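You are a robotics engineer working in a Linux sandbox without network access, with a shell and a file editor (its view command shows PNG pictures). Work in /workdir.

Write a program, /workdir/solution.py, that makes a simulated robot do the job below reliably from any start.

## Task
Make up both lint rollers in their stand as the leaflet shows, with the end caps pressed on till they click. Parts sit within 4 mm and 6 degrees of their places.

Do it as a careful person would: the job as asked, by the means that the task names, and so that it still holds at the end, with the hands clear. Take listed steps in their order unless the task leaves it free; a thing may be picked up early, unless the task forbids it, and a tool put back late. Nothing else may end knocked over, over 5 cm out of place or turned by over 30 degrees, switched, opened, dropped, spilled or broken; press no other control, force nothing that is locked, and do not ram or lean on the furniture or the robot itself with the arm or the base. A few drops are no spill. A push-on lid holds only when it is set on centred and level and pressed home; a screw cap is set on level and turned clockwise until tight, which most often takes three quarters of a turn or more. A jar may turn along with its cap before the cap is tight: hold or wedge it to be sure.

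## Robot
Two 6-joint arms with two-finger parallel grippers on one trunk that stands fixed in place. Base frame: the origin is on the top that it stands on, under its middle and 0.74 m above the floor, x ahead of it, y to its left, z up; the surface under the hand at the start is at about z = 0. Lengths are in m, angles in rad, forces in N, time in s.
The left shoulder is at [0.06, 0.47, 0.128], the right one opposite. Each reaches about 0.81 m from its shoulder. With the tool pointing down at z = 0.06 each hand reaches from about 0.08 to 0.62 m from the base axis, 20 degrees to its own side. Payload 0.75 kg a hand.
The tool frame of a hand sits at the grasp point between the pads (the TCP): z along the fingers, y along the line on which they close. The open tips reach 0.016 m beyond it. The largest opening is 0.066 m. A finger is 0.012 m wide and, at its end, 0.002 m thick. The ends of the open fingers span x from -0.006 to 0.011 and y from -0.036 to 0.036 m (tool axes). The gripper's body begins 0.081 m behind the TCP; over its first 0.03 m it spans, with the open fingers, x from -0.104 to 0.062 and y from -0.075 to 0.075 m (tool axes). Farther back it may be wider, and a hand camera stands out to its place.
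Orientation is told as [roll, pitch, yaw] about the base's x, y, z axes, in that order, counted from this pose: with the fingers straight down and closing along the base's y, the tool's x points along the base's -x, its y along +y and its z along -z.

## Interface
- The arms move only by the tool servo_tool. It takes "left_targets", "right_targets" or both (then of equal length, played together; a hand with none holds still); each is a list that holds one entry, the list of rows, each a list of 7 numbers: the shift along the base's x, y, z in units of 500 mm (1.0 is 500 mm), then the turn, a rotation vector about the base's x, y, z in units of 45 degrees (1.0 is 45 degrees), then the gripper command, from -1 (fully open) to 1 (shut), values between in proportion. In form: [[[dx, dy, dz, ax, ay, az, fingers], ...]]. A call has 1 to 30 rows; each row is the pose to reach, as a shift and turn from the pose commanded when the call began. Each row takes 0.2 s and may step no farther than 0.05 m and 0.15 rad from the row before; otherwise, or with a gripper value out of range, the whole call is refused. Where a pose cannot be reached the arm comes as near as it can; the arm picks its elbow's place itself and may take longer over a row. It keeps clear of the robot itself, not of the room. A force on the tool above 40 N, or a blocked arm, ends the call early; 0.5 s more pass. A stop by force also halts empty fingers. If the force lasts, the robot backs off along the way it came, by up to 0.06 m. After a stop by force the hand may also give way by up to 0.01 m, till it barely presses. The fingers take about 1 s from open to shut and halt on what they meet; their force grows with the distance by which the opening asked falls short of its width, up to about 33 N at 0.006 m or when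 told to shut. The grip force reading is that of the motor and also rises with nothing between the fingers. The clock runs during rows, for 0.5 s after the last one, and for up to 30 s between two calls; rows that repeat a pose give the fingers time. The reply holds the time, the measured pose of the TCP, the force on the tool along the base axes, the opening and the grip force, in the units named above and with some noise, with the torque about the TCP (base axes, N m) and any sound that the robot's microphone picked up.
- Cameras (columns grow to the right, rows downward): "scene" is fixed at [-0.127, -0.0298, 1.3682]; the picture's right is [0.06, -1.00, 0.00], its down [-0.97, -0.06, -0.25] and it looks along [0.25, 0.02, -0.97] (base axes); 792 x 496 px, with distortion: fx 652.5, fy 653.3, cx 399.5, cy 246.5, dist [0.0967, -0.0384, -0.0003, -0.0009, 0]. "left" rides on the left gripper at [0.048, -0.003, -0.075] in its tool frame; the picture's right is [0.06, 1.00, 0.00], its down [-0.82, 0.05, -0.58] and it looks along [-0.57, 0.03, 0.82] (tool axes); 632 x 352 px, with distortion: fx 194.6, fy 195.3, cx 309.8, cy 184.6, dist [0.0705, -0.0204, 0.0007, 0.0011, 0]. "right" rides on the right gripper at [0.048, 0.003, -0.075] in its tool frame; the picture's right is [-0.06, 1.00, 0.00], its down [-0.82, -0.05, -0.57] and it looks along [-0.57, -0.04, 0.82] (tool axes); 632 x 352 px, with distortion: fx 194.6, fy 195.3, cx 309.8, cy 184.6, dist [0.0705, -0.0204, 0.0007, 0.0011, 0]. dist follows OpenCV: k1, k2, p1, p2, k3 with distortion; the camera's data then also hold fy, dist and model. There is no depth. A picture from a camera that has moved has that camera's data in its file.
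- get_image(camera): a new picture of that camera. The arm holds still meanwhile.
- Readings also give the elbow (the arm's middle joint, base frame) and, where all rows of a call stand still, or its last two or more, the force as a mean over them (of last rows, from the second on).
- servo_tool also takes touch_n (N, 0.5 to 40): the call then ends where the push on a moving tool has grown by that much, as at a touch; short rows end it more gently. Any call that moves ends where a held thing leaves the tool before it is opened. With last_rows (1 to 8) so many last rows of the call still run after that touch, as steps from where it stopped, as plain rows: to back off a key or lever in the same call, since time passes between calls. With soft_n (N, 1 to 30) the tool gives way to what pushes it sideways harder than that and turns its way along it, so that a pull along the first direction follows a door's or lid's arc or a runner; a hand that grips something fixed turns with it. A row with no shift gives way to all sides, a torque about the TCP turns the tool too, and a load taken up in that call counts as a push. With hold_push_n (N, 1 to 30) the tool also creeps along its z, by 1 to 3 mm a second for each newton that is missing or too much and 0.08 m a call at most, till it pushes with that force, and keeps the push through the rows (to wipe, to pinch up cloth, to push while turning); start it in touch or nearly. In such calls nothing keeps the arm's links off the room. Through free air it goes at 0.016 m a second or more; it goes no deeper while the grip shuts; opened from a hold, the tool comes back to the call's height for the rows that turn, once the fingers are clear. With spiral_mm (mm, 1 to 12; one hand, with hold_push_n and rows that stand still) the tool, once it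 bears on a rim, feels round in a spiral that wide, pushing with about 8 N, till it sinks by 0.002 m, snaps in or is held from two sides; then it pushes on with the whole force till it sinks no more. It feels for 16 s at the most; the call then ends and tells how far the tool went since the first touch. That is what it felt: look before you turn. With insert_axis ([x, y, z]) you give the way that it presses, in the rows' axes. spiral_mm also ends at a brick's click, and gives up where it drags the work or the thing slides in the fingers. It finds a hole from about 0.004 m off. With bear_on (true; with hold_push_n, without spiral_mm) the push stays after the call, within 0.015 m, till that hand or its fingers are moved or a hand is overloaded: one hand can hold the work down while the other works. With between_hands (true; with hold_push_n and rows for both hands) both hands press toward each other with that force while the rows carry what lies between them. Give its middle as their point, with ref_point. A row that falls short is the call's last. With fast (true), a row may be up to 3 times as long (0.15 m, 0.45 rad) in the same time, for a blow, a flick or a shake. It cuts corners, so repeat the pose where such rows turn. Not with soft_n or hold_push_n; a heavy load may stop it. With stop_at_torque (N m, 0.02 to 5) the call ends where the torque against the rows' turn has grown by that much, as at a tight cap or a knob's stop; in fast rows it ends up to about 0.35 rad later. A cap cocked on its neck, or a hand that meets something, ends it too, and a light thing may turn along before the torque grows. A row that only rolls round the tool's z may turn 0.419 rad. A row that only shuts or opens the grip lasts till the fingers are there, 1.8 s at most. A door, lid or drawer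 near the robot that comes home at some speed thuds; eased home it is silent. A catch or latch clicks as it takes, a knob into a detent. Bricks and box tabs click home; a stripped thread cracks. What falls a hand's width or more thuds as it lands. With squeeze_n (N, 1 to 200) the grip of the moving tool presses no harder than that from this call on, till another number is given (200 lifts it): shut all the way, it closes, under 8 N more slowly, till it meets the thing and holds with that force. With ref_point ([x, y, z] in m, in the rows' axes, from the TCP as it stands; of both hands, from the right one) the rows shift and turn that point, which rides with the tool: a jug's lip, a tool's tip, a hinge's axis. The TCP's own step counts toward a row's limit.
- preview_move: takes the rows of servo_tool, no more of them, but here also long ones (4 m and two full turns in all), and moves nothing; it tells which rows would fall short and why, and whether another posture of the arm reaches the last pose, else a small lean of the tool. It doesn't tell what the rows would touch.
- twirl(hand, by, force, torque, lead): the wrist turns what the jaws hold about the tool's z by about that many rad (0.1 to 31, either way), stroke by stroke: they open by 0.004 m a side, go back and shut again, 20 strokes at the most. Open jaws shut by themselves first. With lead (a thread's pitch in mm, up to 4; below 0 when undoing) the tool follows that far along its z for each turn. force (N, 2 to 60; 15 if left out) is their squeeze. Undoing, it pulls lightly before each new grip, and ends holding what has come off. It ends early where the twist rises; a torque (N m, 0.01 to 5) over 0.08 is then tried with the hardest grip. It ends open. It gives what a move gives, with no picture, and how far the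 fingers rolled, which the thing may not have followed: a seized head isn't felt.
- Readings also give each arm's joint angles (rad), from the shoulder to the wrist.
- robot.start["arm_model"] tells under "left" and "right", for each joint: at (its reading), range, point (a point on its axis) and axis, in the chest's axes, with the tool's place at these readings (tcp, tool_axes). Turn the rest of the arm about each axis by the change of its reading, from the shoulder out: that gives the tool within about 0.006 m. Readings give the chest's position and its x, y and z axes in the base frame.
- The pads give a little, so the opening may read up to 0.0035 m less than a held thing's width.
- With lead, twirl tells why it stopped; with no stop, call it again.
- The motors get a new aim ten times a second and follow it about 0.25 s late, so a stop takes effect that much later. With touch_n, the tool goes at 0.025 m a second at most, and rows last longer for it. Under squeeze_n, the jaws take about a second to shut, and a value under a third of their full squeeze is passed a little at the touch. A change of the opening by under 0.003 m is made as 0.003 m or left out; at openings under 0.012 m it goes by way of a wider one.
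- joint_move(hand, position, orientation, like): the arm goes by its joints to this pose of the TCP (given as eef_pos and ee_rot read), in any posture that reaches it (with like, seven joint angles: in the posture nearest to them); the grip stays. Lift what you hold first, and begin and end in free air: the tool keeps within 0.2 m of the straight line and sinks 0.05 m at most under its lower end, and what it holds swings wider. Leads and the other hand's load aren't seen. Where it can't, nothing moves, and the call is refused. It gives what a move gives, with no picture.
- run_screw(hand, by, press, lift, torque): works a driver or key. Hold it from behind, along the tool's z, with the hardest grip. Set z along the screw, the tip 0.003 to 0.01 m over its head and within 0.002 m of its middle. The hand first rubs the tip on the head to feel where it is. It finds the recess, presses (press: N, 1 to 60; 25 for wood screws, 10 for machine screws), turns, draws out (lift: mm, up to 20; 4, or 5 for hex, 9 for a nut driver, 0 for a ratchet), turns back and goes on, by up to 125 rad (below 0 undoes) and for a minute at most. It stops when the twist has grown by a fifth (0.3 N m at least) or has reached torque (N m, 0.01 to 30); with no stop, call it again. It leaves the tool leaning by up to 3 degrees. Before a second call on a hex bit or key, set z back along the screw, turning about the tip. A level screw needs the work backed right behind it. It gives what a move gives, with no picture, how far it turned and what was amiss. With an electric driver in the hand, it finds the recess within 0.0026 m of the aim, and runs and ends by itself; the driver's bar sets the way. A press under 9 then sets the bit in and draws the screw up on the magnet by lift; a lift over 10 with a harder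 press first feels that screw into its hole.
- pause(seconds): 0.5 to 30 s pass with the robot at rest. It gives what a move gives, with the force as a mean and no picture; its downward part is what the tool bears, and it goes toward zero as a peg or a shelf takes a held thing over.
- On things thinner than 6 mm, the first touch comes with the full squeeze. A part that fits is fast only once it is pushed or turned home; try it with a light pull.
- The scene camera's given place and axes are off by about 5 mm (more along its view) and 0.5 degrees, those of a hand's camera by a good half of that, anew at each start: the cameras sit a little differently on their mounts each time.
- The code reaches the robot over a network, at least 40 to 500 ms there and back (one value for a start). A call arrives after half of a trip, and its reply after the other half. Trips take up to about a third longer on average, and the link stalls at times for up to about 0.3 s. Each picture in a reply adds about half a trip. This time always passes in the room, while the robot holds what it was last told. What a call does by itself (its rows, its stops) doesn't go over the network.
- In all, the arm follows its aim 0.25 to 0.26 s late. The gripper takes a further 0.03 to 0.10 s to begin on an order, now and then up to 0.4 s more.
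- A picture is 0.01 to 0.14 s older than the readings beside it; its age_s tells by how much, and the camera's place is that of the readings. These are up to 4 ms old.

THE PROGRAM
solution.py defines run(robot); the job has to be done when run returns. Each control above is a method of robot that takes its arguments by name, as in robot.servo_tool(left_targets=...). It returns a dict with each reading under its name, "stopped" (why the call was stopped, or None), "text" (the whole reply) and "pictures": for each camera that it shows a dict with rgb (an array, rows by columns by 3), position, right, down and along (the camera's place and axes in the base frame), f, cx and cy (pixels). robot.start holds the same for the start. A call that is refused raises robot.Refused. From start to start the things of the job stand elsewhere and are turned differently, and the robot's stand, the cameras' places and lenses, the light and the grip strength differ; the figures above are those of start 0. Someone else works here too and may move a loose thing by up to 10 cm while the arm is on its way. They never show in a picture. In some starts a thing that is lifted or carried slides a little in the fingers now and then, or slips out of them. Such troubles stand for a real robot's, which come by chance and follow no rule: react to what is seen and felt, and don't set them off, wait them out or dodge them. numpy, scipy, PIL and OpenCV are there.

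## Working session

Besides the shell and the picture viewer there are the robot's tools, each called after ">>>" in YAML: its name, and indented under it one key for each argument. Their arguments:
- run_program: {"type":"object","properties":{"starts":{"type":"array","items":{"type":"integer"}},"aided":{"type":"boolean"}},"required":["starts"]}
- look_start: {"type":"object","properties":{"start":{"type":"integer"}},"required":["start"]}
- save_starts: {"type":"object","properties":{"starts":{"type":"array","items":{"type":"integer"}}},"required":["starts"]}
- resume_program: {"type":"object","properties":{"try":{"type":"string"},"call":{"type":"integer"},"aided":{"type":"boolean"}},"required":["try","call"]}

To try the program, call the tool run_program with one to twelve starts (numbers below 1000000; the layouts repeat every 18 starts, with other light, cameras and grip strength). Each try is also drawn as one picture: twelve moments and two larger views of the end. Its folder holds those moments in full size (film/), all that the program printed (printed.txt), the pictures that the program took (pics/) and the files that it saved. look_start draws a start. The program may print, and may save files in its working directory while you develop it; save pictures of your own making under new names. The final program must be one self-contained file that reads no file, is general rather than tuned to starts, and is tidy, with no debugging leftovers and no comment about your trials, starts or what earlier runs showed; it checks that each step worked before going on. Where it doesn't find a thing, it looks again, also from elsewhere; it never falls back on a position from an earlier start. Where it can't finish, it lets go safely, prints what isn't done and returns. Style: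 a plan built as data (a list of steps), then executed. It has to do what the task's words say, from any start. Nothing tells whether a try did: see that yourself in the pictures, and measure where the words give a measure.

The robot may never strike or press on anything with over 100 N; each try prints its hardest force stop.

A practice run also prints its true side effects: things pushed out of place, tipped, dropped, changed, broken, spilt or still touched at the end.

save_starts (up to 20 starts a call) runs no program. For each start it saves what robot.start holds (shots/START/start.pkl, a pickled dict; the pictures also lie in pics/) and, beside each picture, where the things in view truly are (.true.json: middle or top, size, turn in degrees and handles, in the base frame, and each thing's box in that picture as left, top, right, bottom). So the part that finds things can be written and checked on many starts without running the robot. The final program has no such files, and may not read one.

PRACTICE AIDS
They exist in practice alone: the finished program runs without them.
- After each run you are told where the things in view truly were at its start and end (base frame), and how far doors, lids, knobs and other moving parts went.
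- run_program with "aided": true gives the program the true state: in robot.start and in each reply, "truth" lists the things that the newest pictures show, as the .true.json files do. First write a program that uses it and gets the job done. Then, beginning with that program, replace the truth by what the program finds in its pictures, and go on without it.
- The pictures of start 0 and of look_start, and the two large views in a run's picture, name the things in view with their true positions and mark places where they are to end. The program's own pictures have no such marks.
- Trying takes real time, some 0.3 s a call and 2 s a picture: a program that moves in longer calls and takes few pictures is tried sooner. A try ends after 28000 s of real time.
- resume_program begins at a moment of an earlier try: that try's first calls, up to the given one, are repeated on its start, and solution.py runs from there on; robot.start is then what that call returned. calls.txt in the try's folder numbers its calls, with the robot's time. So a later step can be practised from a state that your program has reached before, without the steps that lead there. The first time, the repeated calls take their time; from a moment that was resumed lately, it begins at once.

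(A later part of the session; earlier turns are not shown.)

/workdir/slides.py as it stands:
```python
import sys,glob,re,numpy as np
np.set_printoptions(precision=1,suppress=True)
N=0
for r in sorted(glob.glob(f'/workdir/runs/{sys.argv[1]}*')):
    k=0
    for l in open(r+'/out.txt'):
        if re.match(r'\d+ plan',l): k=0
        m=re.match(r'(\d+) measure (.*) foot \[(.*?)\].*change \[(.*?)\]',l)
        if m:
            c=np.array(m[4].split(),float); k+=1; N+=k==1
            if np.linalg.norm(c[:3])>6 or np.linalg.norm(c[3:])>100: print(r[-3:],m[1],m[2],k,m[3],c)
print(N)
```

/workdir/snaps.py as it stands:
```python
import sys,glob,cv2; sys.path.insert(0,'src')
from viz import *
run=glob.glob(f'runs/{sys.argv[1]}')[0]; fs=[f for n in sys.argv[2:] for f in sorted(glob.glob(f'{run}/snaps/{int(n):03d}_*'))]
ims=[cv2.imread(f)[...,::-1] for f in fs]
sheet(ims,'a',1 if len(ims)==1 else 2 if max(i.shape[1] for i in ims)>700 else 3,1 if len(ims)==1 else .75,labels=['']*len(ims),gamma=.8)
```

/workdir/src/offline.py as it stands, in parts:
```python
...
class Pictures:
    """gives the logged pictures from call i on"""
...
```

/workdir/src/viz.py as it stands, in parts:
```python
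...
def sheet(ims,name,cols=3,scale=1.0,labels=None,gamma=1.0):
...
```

>>> run_program:
  starts: [203,143,144,145,146,147,148,149,150,151,152,153]
  aided: true

```text
start 203: the program ran to its end; ended at 583 s after 428 calls; force stops 0; side effects: none; picture: runs/026_start203/film.png
truly, at the start (base frame, m): pink roller handle middle [0.263, -0.231, 0.03], turned -90.0 degrees; short sticky roll middle [0.335, -0.304, 0.04], turned 138.0 degrees; white roller handle middle [0.267, 0.169, 0.037], turned -90.0 degrees; blue spool middle [0.137, -0.064, 0.059], turned -120.0 degrees; long sticky roll middle [0.494, 0.277, 0.019], turned 96.0 degrees; clear roller cover middle [0.293, -0.379, 0.073], turned -135.0 degrees; pink end cap middle [0.153, -0.126, 0.016], turned 139.0 degrees; white end cap middle [0.171, 0.302, 0.016], turned 88.0 degrees; roller stand middle [0.265, -0.032, 0.031], turned -90.0 degrees; red felt board middle [0.265, -0.032, 0.019], turned -90.0 degrees; lint roller leaflet middle [0.53, -0.093, 0.133], turned -90.0 degrees
truly, at the end (base frame, m): pink roller handle middle [0.266, -0.078, 0.094], turned -9.0 degrees; short sticky roll middle [0.266, -0.079, 0.128], turned -147.0 degrees; white roller handle middle [0.265, 0.01, 0.128], turned -159.0 degrees; long sticky roll middle [0.264, 0.008, 0.178], turned 128.0 degrees; clear roller cover middle [0.265, 0.011, 0.188], turned -32.0 degrees; pink end cap middle [0.266, -0.078, 0.17], turned 93.0 degrees; white end cap middle [0.265, 0.01, 0.239], turned -18.0 degrees; pink t-shirt middle [0.334, -0.556, 0.041], its own corners (two of the hem, then the upper outer ends) [[0.415, -0.56, 0.006], [0.329, -0.579, 0.006], [0.314, -0.474, 0.015],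 [0.392, -0.615, 0.01]], the middle of its top edge [0.239, -0.503, 0.006], 16% lying open; small washing tub middle [0.34, -0.552, 0.045], turned 90.0 degrees; lint roller leaflet middle [0.53, -0.093, 0.133], turned -90.0 degrees; roller stand middle [0.265, -0.032, 0.031], turned -90.0 degrees; red felt board middle [0.265, -0.032, 0.019], turned -90.0 degrees
Both rollers are made up.

start 143: the program ran to its end; ended at 604 s after 456 calls; force stops 0; side effects: none; picture: runs/026_start143/film.png
truly, at the start (base frame, m): pink roller handle middle [0.263, -0.181, 0.03], turned -90.0 degrees; short sticky roll middle [0.26, -0.281, 0.04], turned 104.0 degrees; white roller handle middle [0.267, 0.219, 0.037], turned -90.0 degrees; blue spool middle [0.222, 0.346, 0.059], turned 152.0 degrees; long sticky roll middle [0.141, 0.083, 0.058], turned 114.0 degrees; clear roller cover middle [0.278, -0.37, 0.065], turned 111.0 degrees; pink end cap middle [0.141, -0.191, 0.016], turned 0.0 degrees; white end cap middle [0.306, 0.328, 0.016], turned 59.0 degrees; roller stand middle [0.265, 0.018, 0.031], turned -90.0 degrees; red felt board middle [0.265, 0.018, 0.019], turned -90.0 degrees; lint roller leaflet middle [0.535, 0.018, 0.133], turned -90.0 degrees; pink t-shirt middle [0.334, -0.506, 0.041], its own corners (two of the hem, then the upper outer ends) [[0.415, -0.51, 0.006], [0.329, -0.529, 0.006], [0.314, -0.424, 0.015], [0.392, -0.565, 0.01]], the middle of its top edge [0.239, -0.453, 0.006], 16% lying open; small washing tub middle [0.34, -0.502, 0.045], turned 90.0 degrees
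truly, at the end (base frame, m): pink roller handle middle [0.265, -0.028, 0.094], turned -8.0 degrees; short sticky roll middle [0.265, -0.028, 0.128], turned -166.0 degrees; white roller handle middle [0.265, 0.059, 0.128], turned -174.0 degrees; long sticky roll middle [0.265, 0.06, 0.178], turned 163.0 degrees; clear roller cover middle [0.264, 0.06, 0.188], turned -116.0 degrees; pink end cap middle [0.265, -0.028, 0.17], turned 45.0 degrees; white end cap middle [0.265, 0.059, 0.239], turned -31.0 degrees; pink t-shirt middle [0.334, -0.506, 0.041], its own corners (two of the hem, then the upper outer ends) [[0.415, -0.51, 0.006], [0.329, -0.529, 0.006], [0.314, -0.424, 0.015], [0.392, -0.565, 0.01]], the middle of its top edge [0.239, -0.453, 0.006], 16% lying open; small washing tub middle [0.34, -0.502, 0.045], turned 90.0 degrees; lint roller leaflet middle [0.535, 0.018, 0.133], turned -90.0 degrees; roller stand middle [0.265, 0.018, 0.031], turned -90.0 degrees
Both rollers are made up.

start 144: the program ran to its end; ended at 667 s after 438 calls; force stops 0; side effects: none; picture: runs/026_start144/film.png
truly, at the start (base frame, m): pink roller handle middle [0.263, -0.231, 0.03], turned -90.0 degrees; short sticky roll middle [0.17, -0.04, 0.04], turned 31.0 degrees; white roller handle middle [0.267, 0.169, 0.037], turned -90.0 degrees; blue spool middle [0.397, 0.306, 0.059], turned -71.0 degrees; long sticky roll middle [0.158, 0.263, 0.058], turned -158.0 degrees; clear roller cover middle [0.279, -0.32, 0.073], turned -107.0 degrees; pink end cap middle [0.166, 0.027, 0.016], turned -60.0 degrees; white end cap middle [0.215, 0.106, 0.016], turned -172.0 degrees; roller stand middle [0.265, -0.032, 0.031], turned -90.0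 degrees; lint roller leaflet middle [0.522, -0.033, 0.133], turned -89.0 degrees; red felt board middle [0.265, -0.032, 0.019], turned -90.0 degrees
truly, at the end (base frame, m): pink roller handle middle [0.266, -0.077, 0.094], turned -21.0 degrees; short sticky roll middle [0.265, -0.077, 0.128], turned 30.0 degrees; white roller handle middle [0.265, 0.009, 0.128], turned -173.0 degrees; long sticky roll middle [0.266, 0.009, 0.178], turned 124.0 degrees; clear roller cover middle [0.264, 0.009, 0.188], turned -16.0 degrees; pink end cap middle [0.266, -0.077, 0.17], turned -60.0 degrees; white end cap middle [0.265, 0.009, 0.239], turned -91.0 degrees; pink t-shirt middle [0.334, -0.556, 0.041], its own corners (two of the hem, then the upper outer ends) [[0.415, -0.56, 0.006], [0.329, -0.579, 0.006], [0.314, -0.474, 0.015], [0.392, -0.615, 0.01]], the middle of its top edge [0.239, -0.503, 0.006], 16% lying open; small washing tub middle [0.34, -0.552, 0.045], turned 90.0 degrees; lint roller leaflet middle [0.522, -0.033, 0.133], turned -89.0 degrees; roller stand middle [0.265, -0.032, 0.031], turned -90.0 degrees; red felt board middle [0.265, -0.032, 0.019], turned -90.0 degrees
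Both rollers are made up.

start 145: the program ran to its end; ended at 765 s after 447 calls; force stops 0; side effects: none; picture: runs/026_start145/film.png
truly, at the start (base frame, m): pink roller handle middle [0.263, -0.231, 0.03], turned -90.0 degrees; short sticky roll middle [0.255, -0.323, 0.04], turned 168.0 degrees; white roller handle middle [0.267, 0.169, 0.037], turned -90.0 degrees; blue spool middle [0.395, 0.293, 0.059], turned -150.0 degrees; long sticky roll middle [0.103, 0.301, 0.05], turned 158.0 degrees; clear roller cover middle [0.401, -0.334, 0.073], turned 118.0 degrees; pink end cap middle [0.114, -0.093, 0.013], turned 153.0 degrees; white end cap middle [0.171, 0.241, 0.016], turned 6.0 degrees; roller stand middle [0.265, -0.032, 0.031], turned -90.0 degrees; red felt board middle [0.265, -0.032, 0.019], turned -90.0 degrees; lint roller leaflet middle [0.531, -0.014, 0.133], turned -89.0 degrees
truly, at the end (base frame, m): pink roller handle middle [0.266, -0.079, 0.094], turned -54.0 degrees; short sticky roll middle [0.265, -0.078, 0.128], turned -97.0 degrees; white roller handle middle [0.264, 0.01, 0.128], turned -159.0 degrees; long sticky roll middle [0.264, 0.01, 0.178], turned -112.0 degrees; clear roller cover middle [0.265, 0.009, 0.188], turned -136.0 degrees; pink end cap middle [0.266, -0.079, 0.17], turned -128.0 degrees; white end cap middle [0.264, 0.01, 0.239], turned 66.0 degrees; pink t-shirt middle [0.334, -0.556, 0.041], its own corners (two of the hem, then the upper outer ends) [[0.415, -0.56, 0.006], [0.329, -0.579, 0.006], [0.314, -0.474, 0.015], [0.392, -0.615, 0.01]], the middle of its top edge [0.239, -0.503, 0.006], 16% lying open; small washing tub middle [0.34, -0.552, 0.045], turned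 90.0 degrees; lint roller leaflet middle [0.531, -0.014, 0.133], turned -89.0 degrees; roller stand middle [0.265, -0.032, 0.031], turned -90.0 degrees
Both rollers are made up.

start 146: the program ran to its end; ended at 632 s after 430 calls; force stops 0; side effects: none; picture: runs/026_start146/film.png
truly, at the start (base frame, m): pink roller handle middle [0.362, -0.231, 0.03], turned -90.0 degrees; short sticky roll middle [0.35, -0.351, 0.04], turned 178.0 degrees; white roller handle middle [0.367, 0.169, 0.037], turned -90.0 degrees; blue spool middle [0.235, 0.022, 0.059], turned 51.0 degrees; long sticky roll middle [0.446, 0.281, 0.058], turned 96.0 degrees; clear roller cover middle [0.426, -0.353, 0.073], turned 93.0 degrees; pink end cap middle [0.202, -0.079, 0.008], turned -134.0 degrees; white end cap middle [0.215, 0.204, 0.013], turned 176.0 degrees; roller stand middle [0.365, -0.032, 0.031], turned -90.0 degrees; red felt board middle [0.365, -0.032, 0.019], turned -90.0 degrees; lint roller leaflet middle [0.622, -0.037, 0.133], turned -90.0 degrees
truly, at the end (base frame, m): pink roller handle middle [0.365, -0.079, 0.094], turned -53.0 degrees; short sticky roll middle [0.364, -0.079, 0.128], turned -107.0 degrees; white roller handle middle [0.365, 0.01, 0.128], turned -163.0 degrees; long sticky roll middle [0.365, 0.01, 0.178], turned 4.0 degrees; clear roller cover middle [0.366, 0.01, 0.188], turned -162.0 degrees; pink end cap middle [0.365, -0.079, 0.17], turned -120.0 degrees; white end cap middle [0.365, 0.01, 0.239], turned -64.0 degrees; pink t-shirt middle [0.434, -0.556, 0.041], its own corners (two of the hem, then the upper outer ends) [[0.515, -0.56, 0.006], [0.429, -0.579, 0.006], [0.413, -0.474, 0.015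], [0.492, -0.615, 0.01]], the middle of its top edge [0.339, -0.503, 0.006], 16% lying open; small washing tub middle [0.44, -0.552, 0.045], turned 90.0 degrees; roller stand middle [0.365, -0.032, 0.031], turned -90.0 degrees; red felt board middle [0.365, -0.032, 0.019], turned -90.0 degrees; lint roller leaflet middle [0.622, -0.037, 0.133], turned -90.0 degrees
Both rollers are made up.

start 147: the program ran to its end; ended at 735 s after 483 calls; force stops 0; side effects: none; picture: runs/026_start147/film.png
truly, at the start (base frame, m): pink roller handle middle [0.363, -0.181, 0.03], turned -90.0 degrees; short sticky roll middle [0.325, -0.368, 0.032], turned 31.0 degrees; white roller handle middle [0.367, 0.219, 0.037], turned -90.0 degrees; blue spool middle [0.269, 0.336, 0.059], turned 16.0 degrees; long sticky roll middle [0.268, 0.12, 0.058], turned 26.0 degrees; clear roller cover middle [0.406, -0.272, 0.073], turned -56.0 degrees; pink end cap middle [0.526, -0.324, 0.008], turned -2.0 degrees; white end cap middle [0.497, 0.315, 0.016], turned -146.0 degrees; roller stand middle [0.365, 0.018, 0.031], turned -90.0 degrees; red felt board middle [0.365, 0.018, 0.019], turned -90.0 degrees; lint roller leaflet middle [0.631, 0.021, 0.133], turned -91.0 degrees; pink t-shirt middle [0.434, -0.506, 0.041], its own corners (two of the hem, then the upper outer ends) [[0.515, -0.509, 0.006], [0.429, -0.529, 0.006], [0.414, -0.424, 0.015], [0.492, -0.565, 0.01]], the middle of its top edge [0.339, -0.452, 0.006], 16% lying open; small washing tub middle [0.44, -0.502, 0.045], turned 90.0 degrees
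truly, at the end (base frame, m): pink roller handle middle [0.365, -0.027, 0.094], turned -39.0 degrees; short sticky roll middle [0.366, -0.027, 0.128], turned 121.0 degrees; white roller handle middle [0.365, 0.059, 0.128], turned 156.0 degrees; long sticky roll middle [0.365, 0.059, 0.178], turned 58.0 degrees; clear roller cover middle [0.365, 0.06, 0.188], turned 35.0 degrees; pink end cap middle [0.365, -0.027, 0.17], turned 116.0 degrees; white end cap middle [0.365, 0.059, 0.239], turned -145.0 degrees; pink t-shirt middle [0.434, -0.506, 0.041], its own corners (two of the hem, then the upper outer ends) [[0.515, -0.509, 0.006], [0.429, -0.529, 0.006], [0.414, -0.424, 0.015], [0.492, -0.565, 0.01]], the middle of its top edge [0.339, -0.452, 0.006], 16% lying open; small washing tub middle [0.44, -0.502, 0.045], turned 90.0 degrees; roller stand middle [0.365, 0.018, 0.031], turned -90.0 degrees; red felt board middle [0.365, 0.018, 0.019], turned -90.0 degrees
Both rollers are made up.

start 148: the program ran to its end; ended at 667 s after 453 calls; force stops 0; side effects: none; picture: runs/026_start148/film.png
truly, at the start (base frame, m): pink roller handle middle [0.362, -0.131, 0.03], turned -90.0 degrees; short sticky roll middle [0.28, 0.106, 0.04], turned -70.0 degrees; white roller handle middle [0.367, 0.269, 0.037], turned -90.0 degrees; blue spool middle [0.352, 0.393, 0.059], turned -144.0 degrees; long sticky roll middle [0.45, 0.373, 0.058], turned 137.0 degrees; clear roller cover middle [0.131, -0.176, 0.025], turned -86.0 degrees; pink end cap middle [0.427, -0.253, 0.016], turned -171.0 degrees; white end cap middle [0.201, 0.305, 0.008], turned -40.0 degrees; roller stand middle [0.365, 0.068, 0.031], turned -90.0 degrees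; red felt board middle [0.365, 0.068, 0.019], turned -90.0 degrees; lint roller leaflet middle [0.627, 0.111, 0.133], turned -91.0 degrees; pink t-shirt middle [0.434, -0.456, 0.041], its own corners (two of the hem, then the upper outer ends) [[0.515, -0.46, 0.006], [0.429, -0.479, 0.006], [0.413, -0.374, 0.015], [0.492, -0.515, 0.01]], the middle of its top edge [0.339, -0.403, 0.006], 16% lying open
truly, at the end (base frame, m): pink roller handle middle [0.366, 0.023, 0.094], turned -83.0 degrees; short sticky roll middle [0.366, 0.023, 0.128], turned -75.0 degrees; white roller handle middle [0.365, 0.109, 0.128], turned -143.0 degrees; long sticky roll middle [0.365, 0.11, 0.178], turned 66.0 degrees; clear roller cover middle [0.365, 0.11, 0.188], turned 127.0 degrees; pink end cap middle [0.366, 0.023, 0.17], turned -96.0 degrees; white end cap middle [0.365, 0.109, 0.239], turned -120.0 degrees; pink t-shirt middle [0.434, -0.456, 0.041], its own corners (two of the hem, then the upper outer ends) [[0.515, -0.46, 0.006], [0.429, -0.479, 0.006], [0.413, -0.374, 0.015], [0.492, -0.515, 0.01]], the middle of its top edge [0.339, -0.403, 0.006], 16% lying open; small washing tub middle [0.44, -0.452, 0.045], turned 90.0 degrees; roller stand middle [0.365, 0.068, 0.031], turned -90.0 degrees; lint roller leaflet middle [0.627, 0.111, 0.133], turned -91.0 degrees; red felt board middle [0.365, 0.068, 0.019], turned -90.0 degrees
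Both rollers are made up.

start 149: the program ran to its end; ended at 706 s after 529 calls; force stops 0; side effects: none; picture: runs/026_start149/film.png
truly, at the start (base frame, m): pink roller handle middle [0.263, -0.231, 0.03], turned -90.0 degrees; short sticky roll middle [0.335, -0.304, 0.04], turned 138.0 degrees; white roller handle middle [0.267, 0.169, 0.037], turned -90.0 degrees; blue spool middle [0.137, -0.064, 0.059], turned -120.0 degrees; long sticky roll middle [0.494, 0.277, 0.019], turned 96.0 degrees; clear roller cover middle [0.293, -0.379, 0.073], turned -135.0 degrees; pink end cap middle [0.153, -0.126, 0.016], turned 139.0 degrees; white end cap middle [0.171, 0.302, 0.016], turned 88.0 degrees; roller stand middle [0.265, -0.032, 0.031], turned -90.0 degrees; lint roller leaflet middle [0.53, -0.093, 0.133], turned -90.0 degrees; red felt board middle [0.265, -0.032, 0.019], turned -90.0 degrees
truly, at the end (base frame, m): pink roller handle middle [0.265, -0.078, 0.094], turned -8.0 degrees; short sticky roll middle [0.265, -0.078, 0.128], turned -147.0 degrees; white roller handle middle [0.265, 0.009, 0.128], turned -160.0 degrees; long sticky roll middle [0.265, 0.01, 0.178], turned 135.0 degrees; clear roller cover middle [0.265, 0.01, 0.188], turned -20.0 degrees; pink end cap middle [0.265, -0.078, 0.17], turned 94.0 degrees; white end cap middle [0.265, 0.009, 0.239], turned -17.0 degrees; pink t-shirt middle [0.334, -0.556, 0.041], its own corners (two of the hem, then the upper outer ends) [[0.415, -0.56, 0.006], [0.329, -0.579, 0.006], [0.314, -0.474, 0.015], [0.392, -0.615, 0.01]], the middle of its top edge [0.239, -0.503, 0.006], 16% lying open; small washing tub middle [0.34, -0.552, 0.045], turned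 90.0 degrees; lint roller leaflet middle [0.53, -0.093, 0.133], turned -90.0 degrees; roller stand middle [0.265, -0.032, 0.031], turned -90.0 degrees; red felt board middle [0.265, -0.032, 0.019], turned -90.0 degrees
Both rollers are made up.

start 150: the program ran to its end; ended at 753 s after 578 calls; force stops 0; side effects: none; picture: runs/026_start150/film.png
truly, at the start (base frame, m): pink roller handle middle [0.363, -0.131, 0.03], turned -90.0 degrees; short sticky roll middle [0.497, -0.167, 0.04], turned -138.0 degrees; white roller handle middle [0.367, 0.269, 0.037], turned -90.0 degrees; blue spool middle [0.462, 0.407, 0.059], turned 116.0 degrees; long sticky roll middle [0.582, 0.347, 0.02], turned 91.0 degrees; clear roller cover middle [0.266, -0.003, 0.073], turned 111.0 degrees; pink end cap middle [0.315, -0.195, 0.016], turned 83.0 degrees; white end cap middle [0.246, 0.372, 0.016], turned -57.0 degrees; roller stand middle [0.365, 0.068, 0.031], turned -90.0 degrees; red felt board middle [0.365, 0.068, 0.019], turned -90.0 degrees; lint roller leaflet middle [0.635, 0.068, 0.133], turned -90.0 degrees; pink t-shirt middle [0.434, -0.456, 0.041], its own corners (two of the hem, then the upper outer ends) [[0.515, -0.459, 0.006], [0.429, -0.479, 0.006], [0.414, -0.374, 0.015], [0.492, -0.515, 0.01]], the middle of its top edge [0.339, -0.402, 0.006], 16% lying open; small washing tub middle [0.44, -0.452, 0.045], turned 90.0 degrees
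truly, at the end (base frame, m): pink roller handle middle [0.366, 0.023, 0.094], turned -23.0 degrees; short sticky roll middle [0.366, 0.022, 0.128], turned -77.0 degrees; white roller handle middle [0.365, 0.11, 0.128], turned -126.0 degrees; blue spool middle [0.365, 0.109, 0.179], turned 14.0 degrees; long sticky roll middle [0.365, 0.11, 0.178], turned 120.0 degrees; clear roller cover middle [0.366, 0.11, 0.188], turned 112.0 degrees; pink end cap middle [0.366, 0.023, 0.17], turned 24.0 degrees; white end cap middle [0.365, 0.11, 0.239], turned -177.0 degrees; pink t-shirt middle [0.434, -0.456, 0.041], its own corners (two of the hem, then the upper outer ends) [[0.515, -0.459, 0.006], [0.429, -0.479, 0.006], [0.414, -0.374, 0.015], [0.492, -0.515, 0.01]], the middle of its top edge [0.339, -0.402, 0.006], 16% lying open; small washing tub middle [0.44, -0.452, 0.045], turned 90.0 degrees; roller stand middle [0.365, 0.068, 0.031], turned -90.0 degrees; red felt board middle [0.365, 0.068, 0.019], turned -90.0 degrees; lint roller leaflet middle [0.635, 0.068, 0.133], turned -90.0 degrees
Both rollers are made up.

start 151: the program ran to its end; ended at 714 s after 455 calls; force stops 0; side effects: none; picture: runs/026_start151/film.png
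truly, at the start (base frame, m): pink roller handle middle [0.362, -0.131, 0.03], turned -90.0 degrees; short sticky roll middle [0.562, -0.267, 0.016], turned 91.0 degrees; white roller handle middle [0.367, 0.269, 0.037], turned -90.0 degrees; blue spool middle [0.504, 0.41, 0.059], turned 33.0 degrees; long sticky roll middle [0.378, 0.369, 0.058], turned -34.0 degrees; clear roller cover middle [0.314, -0.211, 0.073], turned -52.0 degrees; pink end cap middle [0.203, 0.129, 0.008], turned 114.0 degrees; white end cap middle [0.213, 0.308, 0.013], turned -6.0 degrees; pink t-shirt middle [0.434, -0.456, 0.041], its own corners (two of the hem, then the upper outer ends) [[0.515, -0.46, 0.006], [0.429, -0.479, 0.006], [0.413, -0.374, 0.015], [0.492, -0.515, 0.01]], the middle of its top edge [0.339, -0.403, 0.006], 16% lying open; small washing tub middle [0.44, -0.452, 0.045], turned 90.0 degrees; roller stand middle [0.365, 0.068, 0.031], turned -90.0 degrees; red felt board middle [0.365, 0.068, 0.019], turned -90.0 degrees; lint roller leaflet middle [0.622, 0.09, 0.133], turned -89.0 degrees
truly, at the end (base frame, m): pink roller handle middle [0.365, 0.023, 0.094], turned -99.0 degrees; short sticky roll middle [0.365, 0.023, 0.128], turned 14.0 degrees; white roller handle middle [0.365, 0.11, 0.128], turned -161.0 degrees; long sticky roll middle [0.366, 0.109, 0.178], turned -132.0 degrees; clear roller cover middle [0.365, 0.109, 0.188], turned -9.0 degrees; pink end cap middle [0.365, 0.023, 0.17], turned 128.0 degrees; white end cap middle [0.365, 0.11, 0.239], turned 114.0 degrees; pink t-shirt middle [0.434, -0.456, 0.041], its own corners (two of the hem, then the upper outer ends) [[0.515, -0.46, 0.006], [0.429, -0.479, 0.006], [0.413, -0.374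, 0.015], [0.492, -0.515, 0.01]], the middle of its top edge [0.339, -0.403, 0.006], 16% lying open; small washing tub middle [0.44, -0.452, 0.045], turned 90.0 degrees; roller stand middle [0.365, 0.068, 0.031], turned -90.0 degrees; lint roller leaflet middle [0.622, 0.09, 0.133], turned -89.0 degrees; red felt board middle [0.365, 0.068, 0.019], turned -90.0 degrees
Both rollers are made up.

start 152: the program ran to its end; ended at 643 s after 466 calls; force stops 0; side effects: none; picture: runs/026_start152/film.png
truly, at the start (base frame, m): pink roller handle middle [0.313, -0.231, 0.03], turned -90.0 degrees; short sticky roll middle [0.221, -0.112, 0.04], turned 155.0 degrees; white roller handle middle [0.317, 0.169, 0.037], turned -90.0 degrees; blue spool middle [0.228, -0.02, 0.059], turned 97.0 degrees; long sticky roll middle [0.208, 0.061, 0.058], turned 49.0 degrees; clear roller cover middle [0.286, -0.309, 0.073], turned 160.0 degrees; pink end cap middle [0.466, -0.322, 0.013], turned -165.0 degrees; white end cap middle [0.172, -0.043, 0.015], turned -97.0 degrees; roller stand middle [0.315, -0.032, 0.031], turned -90.0 degrees; red felt board middle [0.315, -0.032, 0.019], turned -90.0 degrees; lint roller leaflet middle [0.585, -0.032, 0.133], turned -90.0 degrees; pink t-shirt middle [0.384, -0.556, 0.041], its own corners (two of the hem, then the upper outer ends) [[0.465, -0.56, 0.006], [0.379, -0.579, 0.006], [0.364, -0.474, 0.015], [0.442, -0.615, 0.01]], the middle of its top edge [0.289, -0.503, 0.006], 16% lying open
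truly, at the end (base frame, m): pink roller handle middle [0.316, -0.077, 0.094], turned 54.0 degrees; short sticky roll middle [0.315, -0.077, 0.128], turned 177.0 degrees; white roller handle middle [0.315, 0.01, 0.128], turned -174.0 degrees; long sticky roll middle [0.314, 0.009, 0.178], turned 19.0 degrees; clear roller cover middle [0.314, 0.01, 0.188], turned -95.0 degrees; pink end cap middle [0.316, -0.077, 0.17], turned -120.0 degrees; white end cap middle [0.315, 0.01, 0.239], turned -22.0 degrees; pink t-shirt middle [0.384, -0.556, 0.041], its own corners (two of the hem, then the upper outer ends) [[0.465, -0.56, 0.006], [0.379, -0.579, 0.006], [0.364, -0.474, 0.015], [0.442, -0.615, 0.01]], the middle of its top edge [0.289, -0.503, 0.006], 16% lying open; small washing tub middle [0.39, -0.552, 0.045], turned 90.0 degrees; roller stand middle [0.315, -0.032, 0.031], turned -90.0 degrees; lint roller leaflet middle [0.585, -0.032, 0.133], turned -90.0 degrees; red felt board middle [0.315, -0.032, 0.019], turned -90.0 degrees
Both rollers are made up.

start 153: the program ran to its end; ended at 660 s after 496 calls; force stops 0; side effects: none; picture: runs/026_start153/film.png
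truly, at the start (base frame, m): pink roller handle middle [0.362, -0.181, 0.03], turned -90.0 degrees; short sticky roll middle [0.2, -0.147, 0.032], turned -164.0 degrees; white roller handle middle [0.367, 0.219, 0.037], turned -90.0 degrees; blue spool middle [0.246, 0.11, 0.059], turned 7.0 degrees; long sticky roll middle [0.144, 0.195, 0.019], turned 91.0 degrees; clear roller cover middle [0.43, -0.307, 0.073], turned 14.0 degrees; pink end cap middle [0.208, 0.012, 0.008], turned -99.0 degrees; white end cap middle [0.219, 0.296, 0.014], turned 9.0 degrees; roller stand middle [0.365, 0.018, 0.031], turned -90.0 degrees; red felt board middle [0.365, 0.018, 0.019], turned -90.0 degrees; lint roller leaflet middle [0.631, 0.034, 0.133], turned -90.0 degrees
truly, at the end (base frame, m): pink roller handle middle [0.366, -0.028, 0.094], turned -25.0 degrees; short sticky roll middle [0.365, -0.028, 0.128], turned -149.0 degrees; white roller handle middle [0.366, 0.06, 0.128], turned 158.0 degrees; long sticky roll middle [0.366, 0.059, 0.178], turned -45.0 degrees; clear roller cover middle [0.365, 0.059, 0.188], turned 47.0 degrees; pink end cap middle [0.366, -0.028, 0.17], turned -70.0 degrees; white end cap middle [0.366, 0.06, 0.239], turned 132.0 degrees; pink t-shirt middle [0.434, -0.506, 0.041], its own corners (two of the hem, then the upper outer ends) [[0.515, -0.51, 0.006], [0.429, -0.529, 0.006], [0.413, -0.424, 0.015], [0.492, -0.565, 0.01]], the middle of its top edge [0.339, -0.453, 0.006], 16% lying open; small washing tub middle [0.44, -0.502, 0.045], turned 90.0 degrees; roller stand middle [0.365, 0.018, 0.031], turned -90.0 degrees; red felt board middle [0.365, 0.018, 0.019], turned -90.0 degrees; lint roller leaflet middle [0.631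, 0.034, 0.133], turned -90.0 degrees
Fitting the cover: the cover is not where it was.
Both rollers are made up.
```

```bash
cd /workdir; grep -c CAUGHT runs/026*/out.txt | tr '\n' ' '; echo; for s in 149 150; do ls runs/026_start$s | grep state | tr '\n' ' '; echo; done; grep -E "sight cover|plan cover|found cover" runs/026_start153/out.txt runs/023_start135/out.txt | cut -c1-180; python3 slides.py 2>/dev/null | tail -8
```

```text
runs/026_start143/out.txt:0 runs/026_start144/out.txt:0 runs/026_start145/out.txt:0 runs/026_start146/out.txt:0 runs/026_start147/out.txt:1 runs/026_start148/out.txt:0 runs/026_start149/out.txt:0 runs/026_start150/out.txt:6 runs/026_start151/out.txt:0 runs/026_start152/out.txt:2 runs/026_start153/out.txt:0 runs/026_start203/out.txt:0 
state_110_0.pkl state_149_1.pkl state_203_2.pkl state_246_3.pkl state_301_4.pkl state_353_5.pkl state_415_6.pkl state_463_7.pkl 
state_073_0.pkl state_128_1.pkl state_177_2.pkl state_222_3.pkl state_278_4.pkl state_338_5.pkl state_466_6.pkl state_516_7.pkl 
runs/026_start153/out.txt:36 found cover [ 426.4 -317.8    8. ] [ 0.  0.  1.] [0.74, 0.74, 0.36, 0.36, 0.35]
runs/026_start153/out.txt:370 plan cover right 3.2 slope 25.0 h 86.27 [ 0.9 -0.1  2.6  1.3 -0.8 -0.7]
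runs/026_start153/out.txt:381 sight cover [ 1.1  0.4 -0.5] [ 0. -0.  1.] 0.43 167
runs/026_start153/out.txt:383 sight cover [-0.7 -0.2  0.1] [ 0. -0.  1.] 0.37 187
runs/026_start153/out.txt:388 found cover [ 428.3 -317.3    8. ] [ 0.  0.  1.] [0.44, 0.44, 0.35, 0.35, 0.33]
runs/026_start153/out.txt:429 found cover [ 426.4 -318.2    8. ] [ 0.  0.  1.] [0.72, 0.71, 0.67, 0.66, 0.35]
runs/026_start153/out.txt:430 plan cover right 3.55 slope 15.0 h 60.78 [ 1.   0.2  2.5  1.5 -1.2 -0.4]
runs/026_start153/out.txt:438 sight cover [ 0.2 -0.1 -0.2] [ 0. -0.  1.] 0.38 203
runs/026_start153/out.txt:440 sight cover [-0.5  0.1  0.2] [ 0. -0.  1.] 0.42 249
runs/023_start135/out.txt:36 found cover [ 425.3 -300.4    8. ] [ 0.  0.  1.] [0.71, 0.71, 0.38, 0.37, 0.36]
runs/023_start135/out.txt:510 plan cover right 3.21 slope 25.0 h 86.27 [ 0.9 -0.1  2.6  1.3 -0.8 -0.7]
runs/023_start135/out.txt:520 sight cover [-0.8  0.6 -1.7] [ 0.  0.  1.] 0.38 172
runs/023_start135/out.txt:522 sight cover [-1.5 -0.3  0.1] [ 0.  0.  1.] 0.32 190
runs/023_start135/out.txt:574 found cover [ 425.9 -299.6    8. ] [ 0.  0.  1.] [0.65, 0.65, 0.63, 0.63, 0.35]
runs/023_start135/out.txt:575 plan cover right 3.65 slope 25.0 h 86.27 [ 1.   0.   2.4  1.7 -1.  -0.8]
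runs/023_start135/out.txt:584 sight cover [-0.5 -0.9 -0.3] [ 0. -0.  1.] 0.34 185
runs/023_start135/out.txt:629 found cover [ 425.4 -300.3    8. ] [ 0.  0.  1.] [0.67, 0.67, 0.65, 0.65, 0.4]
runs/023_start135/out.txt:630 plan cover right 4.16 slope 25.0 h 86.27 [ 1.   0.5  1.7 -1.   1.7  2.3]
runs/023_start135/out.txt:637 sight cover [ 0.1 -0.   0. ] [-0. -0.  1.] 0.57 186
runs/023_start135/out.txt:639 sight cover [-0.7 -0.2 -0.2] [-0. -0.  1.] 0.59 201
```

```bash
cd /workdir && for s in 149 150; do awk '$1<=110' runs/026_start$s/out.txt | grep -E "found|place|low|board" | cut -c1-200; echo; done; awk '$1>=338 && $1<=466' runs/026_start150/out.txt | grep -E "measure|CAUGHT|plan|truth long|truth spool" | cut -c1-170; python3 snaps.py 026_start153 381 383 438 440
```

```text
37 board fit (0.1932674105134743, 32) [ 299.6 -277.6    0. ]
72 board fit (0.20793059821584148, 29) [ 345.1 -416.4    0. ]
110 board fit (0.2999717361212129, 15) [268.5 -21.1   0. ]
110 place [[0.96, 0.86, 0.97, 0.84, 0.78, 0.96], [0.96, 0.9, 0.93, 0.91, 0.8, 0.97]] [ 6.  11.4  2.5 -0.1 -1.   0.3] [ 8.1 11.4  1.4 -0.2 -1.3  0.3]
110 found stand [268.4 -21.    8. ] [ 0.  0.  1.] [0.87, 0.87, 0.77, 0.77, 0.4]
110 found leaflet [438.  -81.9   0. ] [ 0.5 -0.   0.9] [0.76, 0.76, 0.75, 0.75, 0.74]
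110 found tub [ 346.6 -543.9    0. ] [ 0.  0.  1.] [0.59, 0.59, 0.58, 0.58, 0.53]
110 found spool [139.9 -52.9   8. ] [ 0.  0.  1.] [0.77, 0.76, 0.36, 0.34, 0.33]
110 found pink handle [ 188.9 -220.9   30. ] [ 1.  0.  0.] [0.79, 0.79, 0.65, 0.65, 0.6]
110 found pink cap [ 156.3 -115.6    8. ] [ 0.  0.  1.] [0.62, 0.62, 0.37, 0.36, 0.33]
110 found white handle [ 157.8  180.3   37.5] [ 1. -0.  0.] [0.88, 0.88, 0.61, 0.61, 0.57]
110 found long roll [ 547.9  293.1   19.5] [-1.  -0.1  0. ] [0.93, 0.93, 0.93, 0.93, 0.38]
110 found short roll [ 339.5 -293.9    8. ] [ 0.  0.  1.] [0.7, 0.7, 0.34, 0.33, 0.33]
110 found white cap [ 173.6  313.3    8. ] [ 0.  0.  1.] [0.7, 0.7, 0.4, 0.39, 0.37]
110 found cover [ 297.6 -368.5    5.6] [ 0.  -0.2  1. ] [0.5, 0.48, 0.36, 0.36, 0.35]

37 board fit (0.6030710354506711, 37) [ 341.8   52.2    0. ]
37 place [[0.85, 0.85, 0.9, 0.86, 0.72, 0.72], [0.9, 0.88, 0.92, 0.87, 0.78, 0.86]] [-28.  -20.4   1.    2.5  -6.8  -0.1] [-22.8 -16.1   0.5  -1.1  -0.4   1. ]
37 found stand [ 341.4   52.4    8. ] [ 0.  0.  1.] [0.83, 0.83, 0.75, 0.75, 0.44]
37 found leaflet [ 518.2   55.     0. ] [ 0.5  0.   0.9] [0.75, 0.75, 0.74, 0.74, 0.26]
37 found tub [ 421.4 -469.9    0. ] [ 0.  0.  1.] [0.57, 0.57, 0.57, 0.56, 0.47]
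37 found spool [ 436.4  392.4    8. ] [ 0.  0.  1.] [0.72, 0.72, 0.29, 0.29, 0.28]
37 found pink handle [ 263.2 -147.7   30. ] [ 1.  0.  0.] [0.78, 0.78, 0.62, 0.62, 0.6]
37 found pink cap [ 293.9 -211.9    8. ] [ 0.  0.  1.] [0.75, 0.75, 0.48, 0.47, 0.46]
37 found white handle [ 229.5  252.8   37.5] [ 1.  0.  0.] [0.79, 0.79, 0.64, 0.54, 0.51]
37 found long roll [ 508.9  333.4   19.5] [ 1.  0.  0.] [0.77, 0.77, 0.77, 0.76, 0.32]
37 found white cap [ 219.8  356.2    8. ] [ 0.  0.  1.] [0.8, 0.8, 0.4, 0.4, 0.39]
37 found cover [242.6 -19.3   8. ] [ 0.  0.  1.] [0.75, 0.75, 0.4, 0.4, 0.4]
73 place [[0.81, 0.88, 0.9, 0.77, 0.77, 0.73], [0.89, 0.92, 0.89, 0.84, 0.79, 0.88]] [-28.4 -20.6   1.4   3.2  -7.4  -0.1] [-23.2 -16.4   1.4  -1.3  -1.    1. ]
73 low tub 0.44 404
73 found short roll [ 476.5 -181.3    8. ] [ 0.  0.  1.] [0.58, 0.58, 0.21, 0.21, 0.17]

338 measure spool foot [  1.3  -0.4 112.8] tilt [ 0.1 -0. ] change [  0.2   0.2   0.8  -6.8 -10.9  -0. ] like 0.77 0.72 0.56 [[0.72, 92.0], [0.81, 113.0]] handle [ 0.  -0
338       vs truth spool [-22.7 -16.7   0.8] true tilt 0 [0.128, 0.23]
339 plan long roll left 3.61 slope 35.0 h 71.72 [-0.3  0.3  1.9  0.5  0.4  2.4]
351       vs truth long roll [-24.4 -12.3   0.6] true tilt 90 [-0.005, 0.044]
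353       vs truth long roll [-24.5 -12.3   0.6] true tilt 90 [-0.005, 0.044]
369 measure long roll foot [ -3.4  -5.3 230.5] tilt [ 0.9 -0.4] change [-3.3 -0.6  1.6  2.8  1.1 -4. ] like 0.73 0.7 0.5 0.8 [[0.72, 122.0], [0.74, 120.0]] handle [-0.4 -
369       vs truth long roll [-21.8 -16.    1.5] true tilt 179 [0.244, 0.345]
369       vs truth spool [-20.5 -15.1  -0. ] true tilt 0 [0.128, 0.23]
374 measure long roll foot [ -0.3   0.6 215.9] tilt [ 0.5  0.1] change [ 0.9 -0.2 -0.8  1.4  7.6 -2. ] like 0.71 0.71 0.51 0.86 [[0.7, 119.0], [0.72, 118.0]] handle [-0.5
374       vs truth long roll [-22.  -15.    0.8] true tilt 178 [0.23, 0.331]
374       vs truth spool [-20.3 -14.5  -0.1] true tilt 0 [0.128, 0.23]
377 measure long roll foot [   1.1    1.1  215. ] tilt [-0.1  2.2] change [ -1.5  -1.6  -3.2  15.7  30.  -23.4] like 0.7 0.76 0.52 0.86 [[0.68, 120.0], [0.73, 127.0]] han
377       vs truth long roll [-22.3 -14.6   1.8] true tilt 177 [0.228, 0.33]
377       vs truth spool [-20.2 -14.4  -0. ] true tilt 0 [0.128, 0.23]
377 CAUGHT
382 measure long roll foot [  0.1  -0.2 217.2] tilt [ 0.3 -0.5] change [-0.1 -0.1  0.1  1.2 -2.2 -1.7] like 0.71 0.81 0.53 0.86 [[0.66, 100.0], [0.74, 127.0]] handle [-0.
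382       vs truth long roll [-21.3 -14.9   2.1] true tilt 179 [0.231, 0.332]
382       vs truth spool [-20.4 -14.5  -0.1] true tilt 0 [0.128, 0.23]
385 measure long roll foot [  0.7  -1.1 214.7] tilt [ 2.2  4.8] change [ -0.5  -2.7  -4.9  25.2  62.6 -42.5] like 0.67 0.79 0.54 0.84 [[0.66, 121.0], [0.68, 129.0]] handl
385       vs truth long roll [-21.4 -15.2   1.4] true tilt 175 [0.227, 0.331]
385       vs truth spool [-21.  -14.1  -0. ] true tilt 1 [0.128, 0.23]
385 CAUGHT
390 measure long roll foot [ -0.5   2.2 218.7] tilt [-0.6 -1.8] change [-0.2  0.8  0.1 -7.  -1.4 12.2] like 0.68 0.8 0.54 0.82 [[0.67, 98.0], [0.68, 131.0]] handle [-0.7 
390       vs truth long roll [-21.9 -15.3   1.6] true tilt 178 [0.232, 0.334]
390       vs truth spool [-20.5 -14.2  -0.1] true tilt 0 [0.128, 0.23]
399 measure long roll foot [   2.4    1.1  217.3] tilt [ 0.7 -0.3] change [ 0.2  0.5 -0.5 -5.1  8.2  9.1] like 0.66 0.82 0.52 0.82 [[0.64, 121.0], [0.69, 131.0]] handle [
399       vs truth long roll [-21.9 -14.6   1.2] true tilt 179 [0.231, 0.332]
399       vs truth spool [-20.6 -14.3  -0.1] true tilt 0 [0.128, 0.23]
404 measure long roll foot [   1.6    1.   218.1] tilt [ 0.   0.1] change [ 0.1 -0.  -0.1 -0.   1.5  0.1] like 0.66 0.79 0.52 0.8 [[0.64, 121.0], [0.69, 131.0]] handle [-
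404       vs truth long roll [-21.9 -15.2   2. ] true tilt 178 [0.231, 0.333]
404       vs truth spool [-21.  -14.3  -0. ] true tilt 0 [0.128, 0.23]
407 measure long roll foot [  0.6  -0.6 215.3] tilt [ 1.5 -0.8] change [-3.3  1.2 -4.4 -9.6 27.7 18.5] like 0.69 0.8 0.51 0.8 [[0.74, 102.0], [0.66, 147.0]] handle [-0.7 
407       vs truth long roll [-23.2 -14.9   1.1] true tilt 180 [0.23, 0.33]
407       vs truth spool [-20.7 -13.5  -0.1] true tilt 0 [0.128, 0.23]
407 CAUGHT
413 measure long roll foot [ -0.4   0.5 216.6] tilt [-0. -0.] change [-0.1 -0.  -0.1 -0.   0.7  0. ] like 0.66 0.83 0.54 0.79 [[0.66, 122.0], [0.65, 147.0]] handle [-0.7 
413       vs truth long roll [-22.5 -14.    1.5] true tilt 178 [0.231, 0.332]
413       vs truth spool [-20.8 -13.8  -0.1] true tilt 0 [0.128, 0.23]
416 measure long roll foot [ -0.4  -1.1 214.8] tilt [ 0.7 -0. ] change [-2.9  0.6 -2.5 -4.8 20.1  9.7] like 0.68 0.78 0.51 0.8 [[0.76, 121.0], [0.62, 146.0]] handle [-0.7
416       vs truth long roll [-22.9 -15.2   0.7] true tilt 179 [0.229, 0.33]
416       vs truth spool [-20.  -13.7  -0.1] true tilt 0 [0.128, 0.23]
416 CAUGHT
425 measure long roll foot [   4.4    0.5  219.2] tilt [-0.6  0.7] change [-0.1 -0.   0.1  1.5  2.1 -3. ] like 0.66 0.79 0.55 0.64 [[0.7, 119.0], [0.63, 147.0]] handle [-
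425       vs truth long roll [-22.2 -14.5   1.1] true tilt 178 [0.233, 0.335]
425       vs truth spool [-22.6 -14.9  -0. ] true tilt 0 [0.128, 0.23]
430 measure long roll foot [  1.9  -0.7 218.4] tilt [ 0.2 -0.1] change [ 0.1 -0.1 -0.4  0.2  4.2 -0.3] like 0.65 0.82 0.57 0.66 [[0.66, 121.0], [0.64, 148.0]] handle [-0.
430       vs truth long roll [-22.6 -14.5   0.4] true tilt 179 [0.233, 0.334]
430       vs truth spool [-22.7 -14.9  -0. ] true tilt 0 [0.128, 0.23]
433 measure long roll foot [  4.2  -1.3 214.5] tilt [ 0.8  1.2] change [-2.6  0.  -1.7  1.  23.7 -2. ] like 0.69 0.8 0.55 0.69 [[0.76, 124.0], [0.63, 146.0]] handle [-0.4
433       vs truth long roll [-22.8 -14.7   0.4] true tilt 179 [0.229, 0.33]
433       vs truth spool [-23.3 -14.9  -0. ] true tilt 1 [0.128, 0.23]
433 CAUGHT
439 measure long roll foot [ -1.7   1.4 217.6] tilt [-0.  -0.8] change [ 0.   0.1  0.7 -0.5 -1.7  1.1] like 0.68 0.76 0.57 0.72 [[0.69, 126.0], [0.66, 148.0]] handle [-0.
439       vs truth long roll [-22.9 -15.5   0.6] true tilt 180 [0.233, 0.333]
439       vs truth spool [-22.7 -15.1  -0. ] true tilt 0 [0.128, 0.23]
449 measure long roll foot [   0.7    1.2  218.6] tilt [ 0.2 -0.3] change [-0.  -0.1 -0.8  0.4  2.3 -0.8] like 0.64 0.82 0.59 0.69 [[0.67, 123.0], [0.62, 146.0]] handle [
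449       vs truth long roll [-23.2 -14.8   0.6] true tilt 180 [0.234, 0.334]
449       vs truth spool [-22.8 -15.   -0. ] true tilt 0 [0.128, 0.23]
453 measure long roll foot [   1.     0.6  219.4] tilt [-0.2 -0.8] change [ 0.1  0.3  1.2 -1.  -3.5  2.2] like 0.68 0.8 0.6 0.68 [[0.66, 122.0], [0.69, 147.0]] handle [-0
453       vs truth long roll [-23.1 -15.4   0.4] true tilt 180 [0.235, 0.335]
453       vs truth spool [-22.7 -15.3  -0. ] true tilt 0 [0.128, 0.23]
456 measure long roll foot [ -0.8   0.4 205.5] tilt [ 0.9  0. ] change [-0.  -0.3 -1.4  1.   3.7 -2.1] like 0.68 0.82 0.45 0.76 [[0.77, 106.0], [0.62, 146.0]] handle [-0.
456       vs truth long roll [-22.3 -15.3   0.5] true tilt 179 [0.22, 0.321]
456       vs truth spool [-23.  -14.9  -0. ] true tilt 0 [0.128, 0.23]
462 measure long roll foot [ -2.5   0.3 112.4] tilt [ 1.1  0.1] change [-1.3 -1.2 -1.7  2.  22.6 -4.3] like 0.56 0.51 0.39 0.6 [[0.48, 120.0], [0.62, 146.0]] handle [-0.7
462       vs truth long roll [-23.3 -14.7   0.4] true tilt 180 [0.128, 0.228]
462       vs truth spool [-20.9 -14.   -0. ] true tilt 0 [0.128, 0.23]
466 measure long roll foot [  0.3  -0.7 112.4] tilt [ 0.4 -1.5] change [  0.5   0.5   0.4  -6.2 -26.9   0. ] like 0.67 0.49 0.5 0.61 [[0.54, 123.0], [0.78, 130.0]] handle
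466       vs truth long roll [-21.8 -14.2   0.4] true tilt 180 [0.128, 0.228]
466       vs truth spool [-20.8 -12.1  -0. ] true tilt 0 [0.128, 0.23]
```

```bash
cd /workdir && cat snaps.py; cp pics/a.png pics/b.png; python3 - <<'E'
import sys; sys.path.insert(0,'/workdir/src')
from offline import *; import viz
R=Pictures('026_start149',0)
ims=[cv2.imdecode(R.L[i][2]['pictures']['scene']['rgb'],1) for i in (0,37)]
viz.sheet(ims,'c',2)
E
```

```text
import sys,glob,cv2; sys.path.insert(0,'src')
from viz import *
run=glob.glob(f'runs/{sys.argv[1]}')[0]; fs=[f for n in sys.argv[2:] for f in sorted(glob.glob(f'{run}/snaps/{int(n):03d}_*'))]
ims=[cv2.imread(f)[...,::-1] for f in fs]
sheet(ims,'a',1 if len(ims)==1 else 2 if max(i.shape[1] for i in ims)>700 else 3,1 if len(ims)==1 else .75,labels=['']*len(ims),gamma=.8)
```

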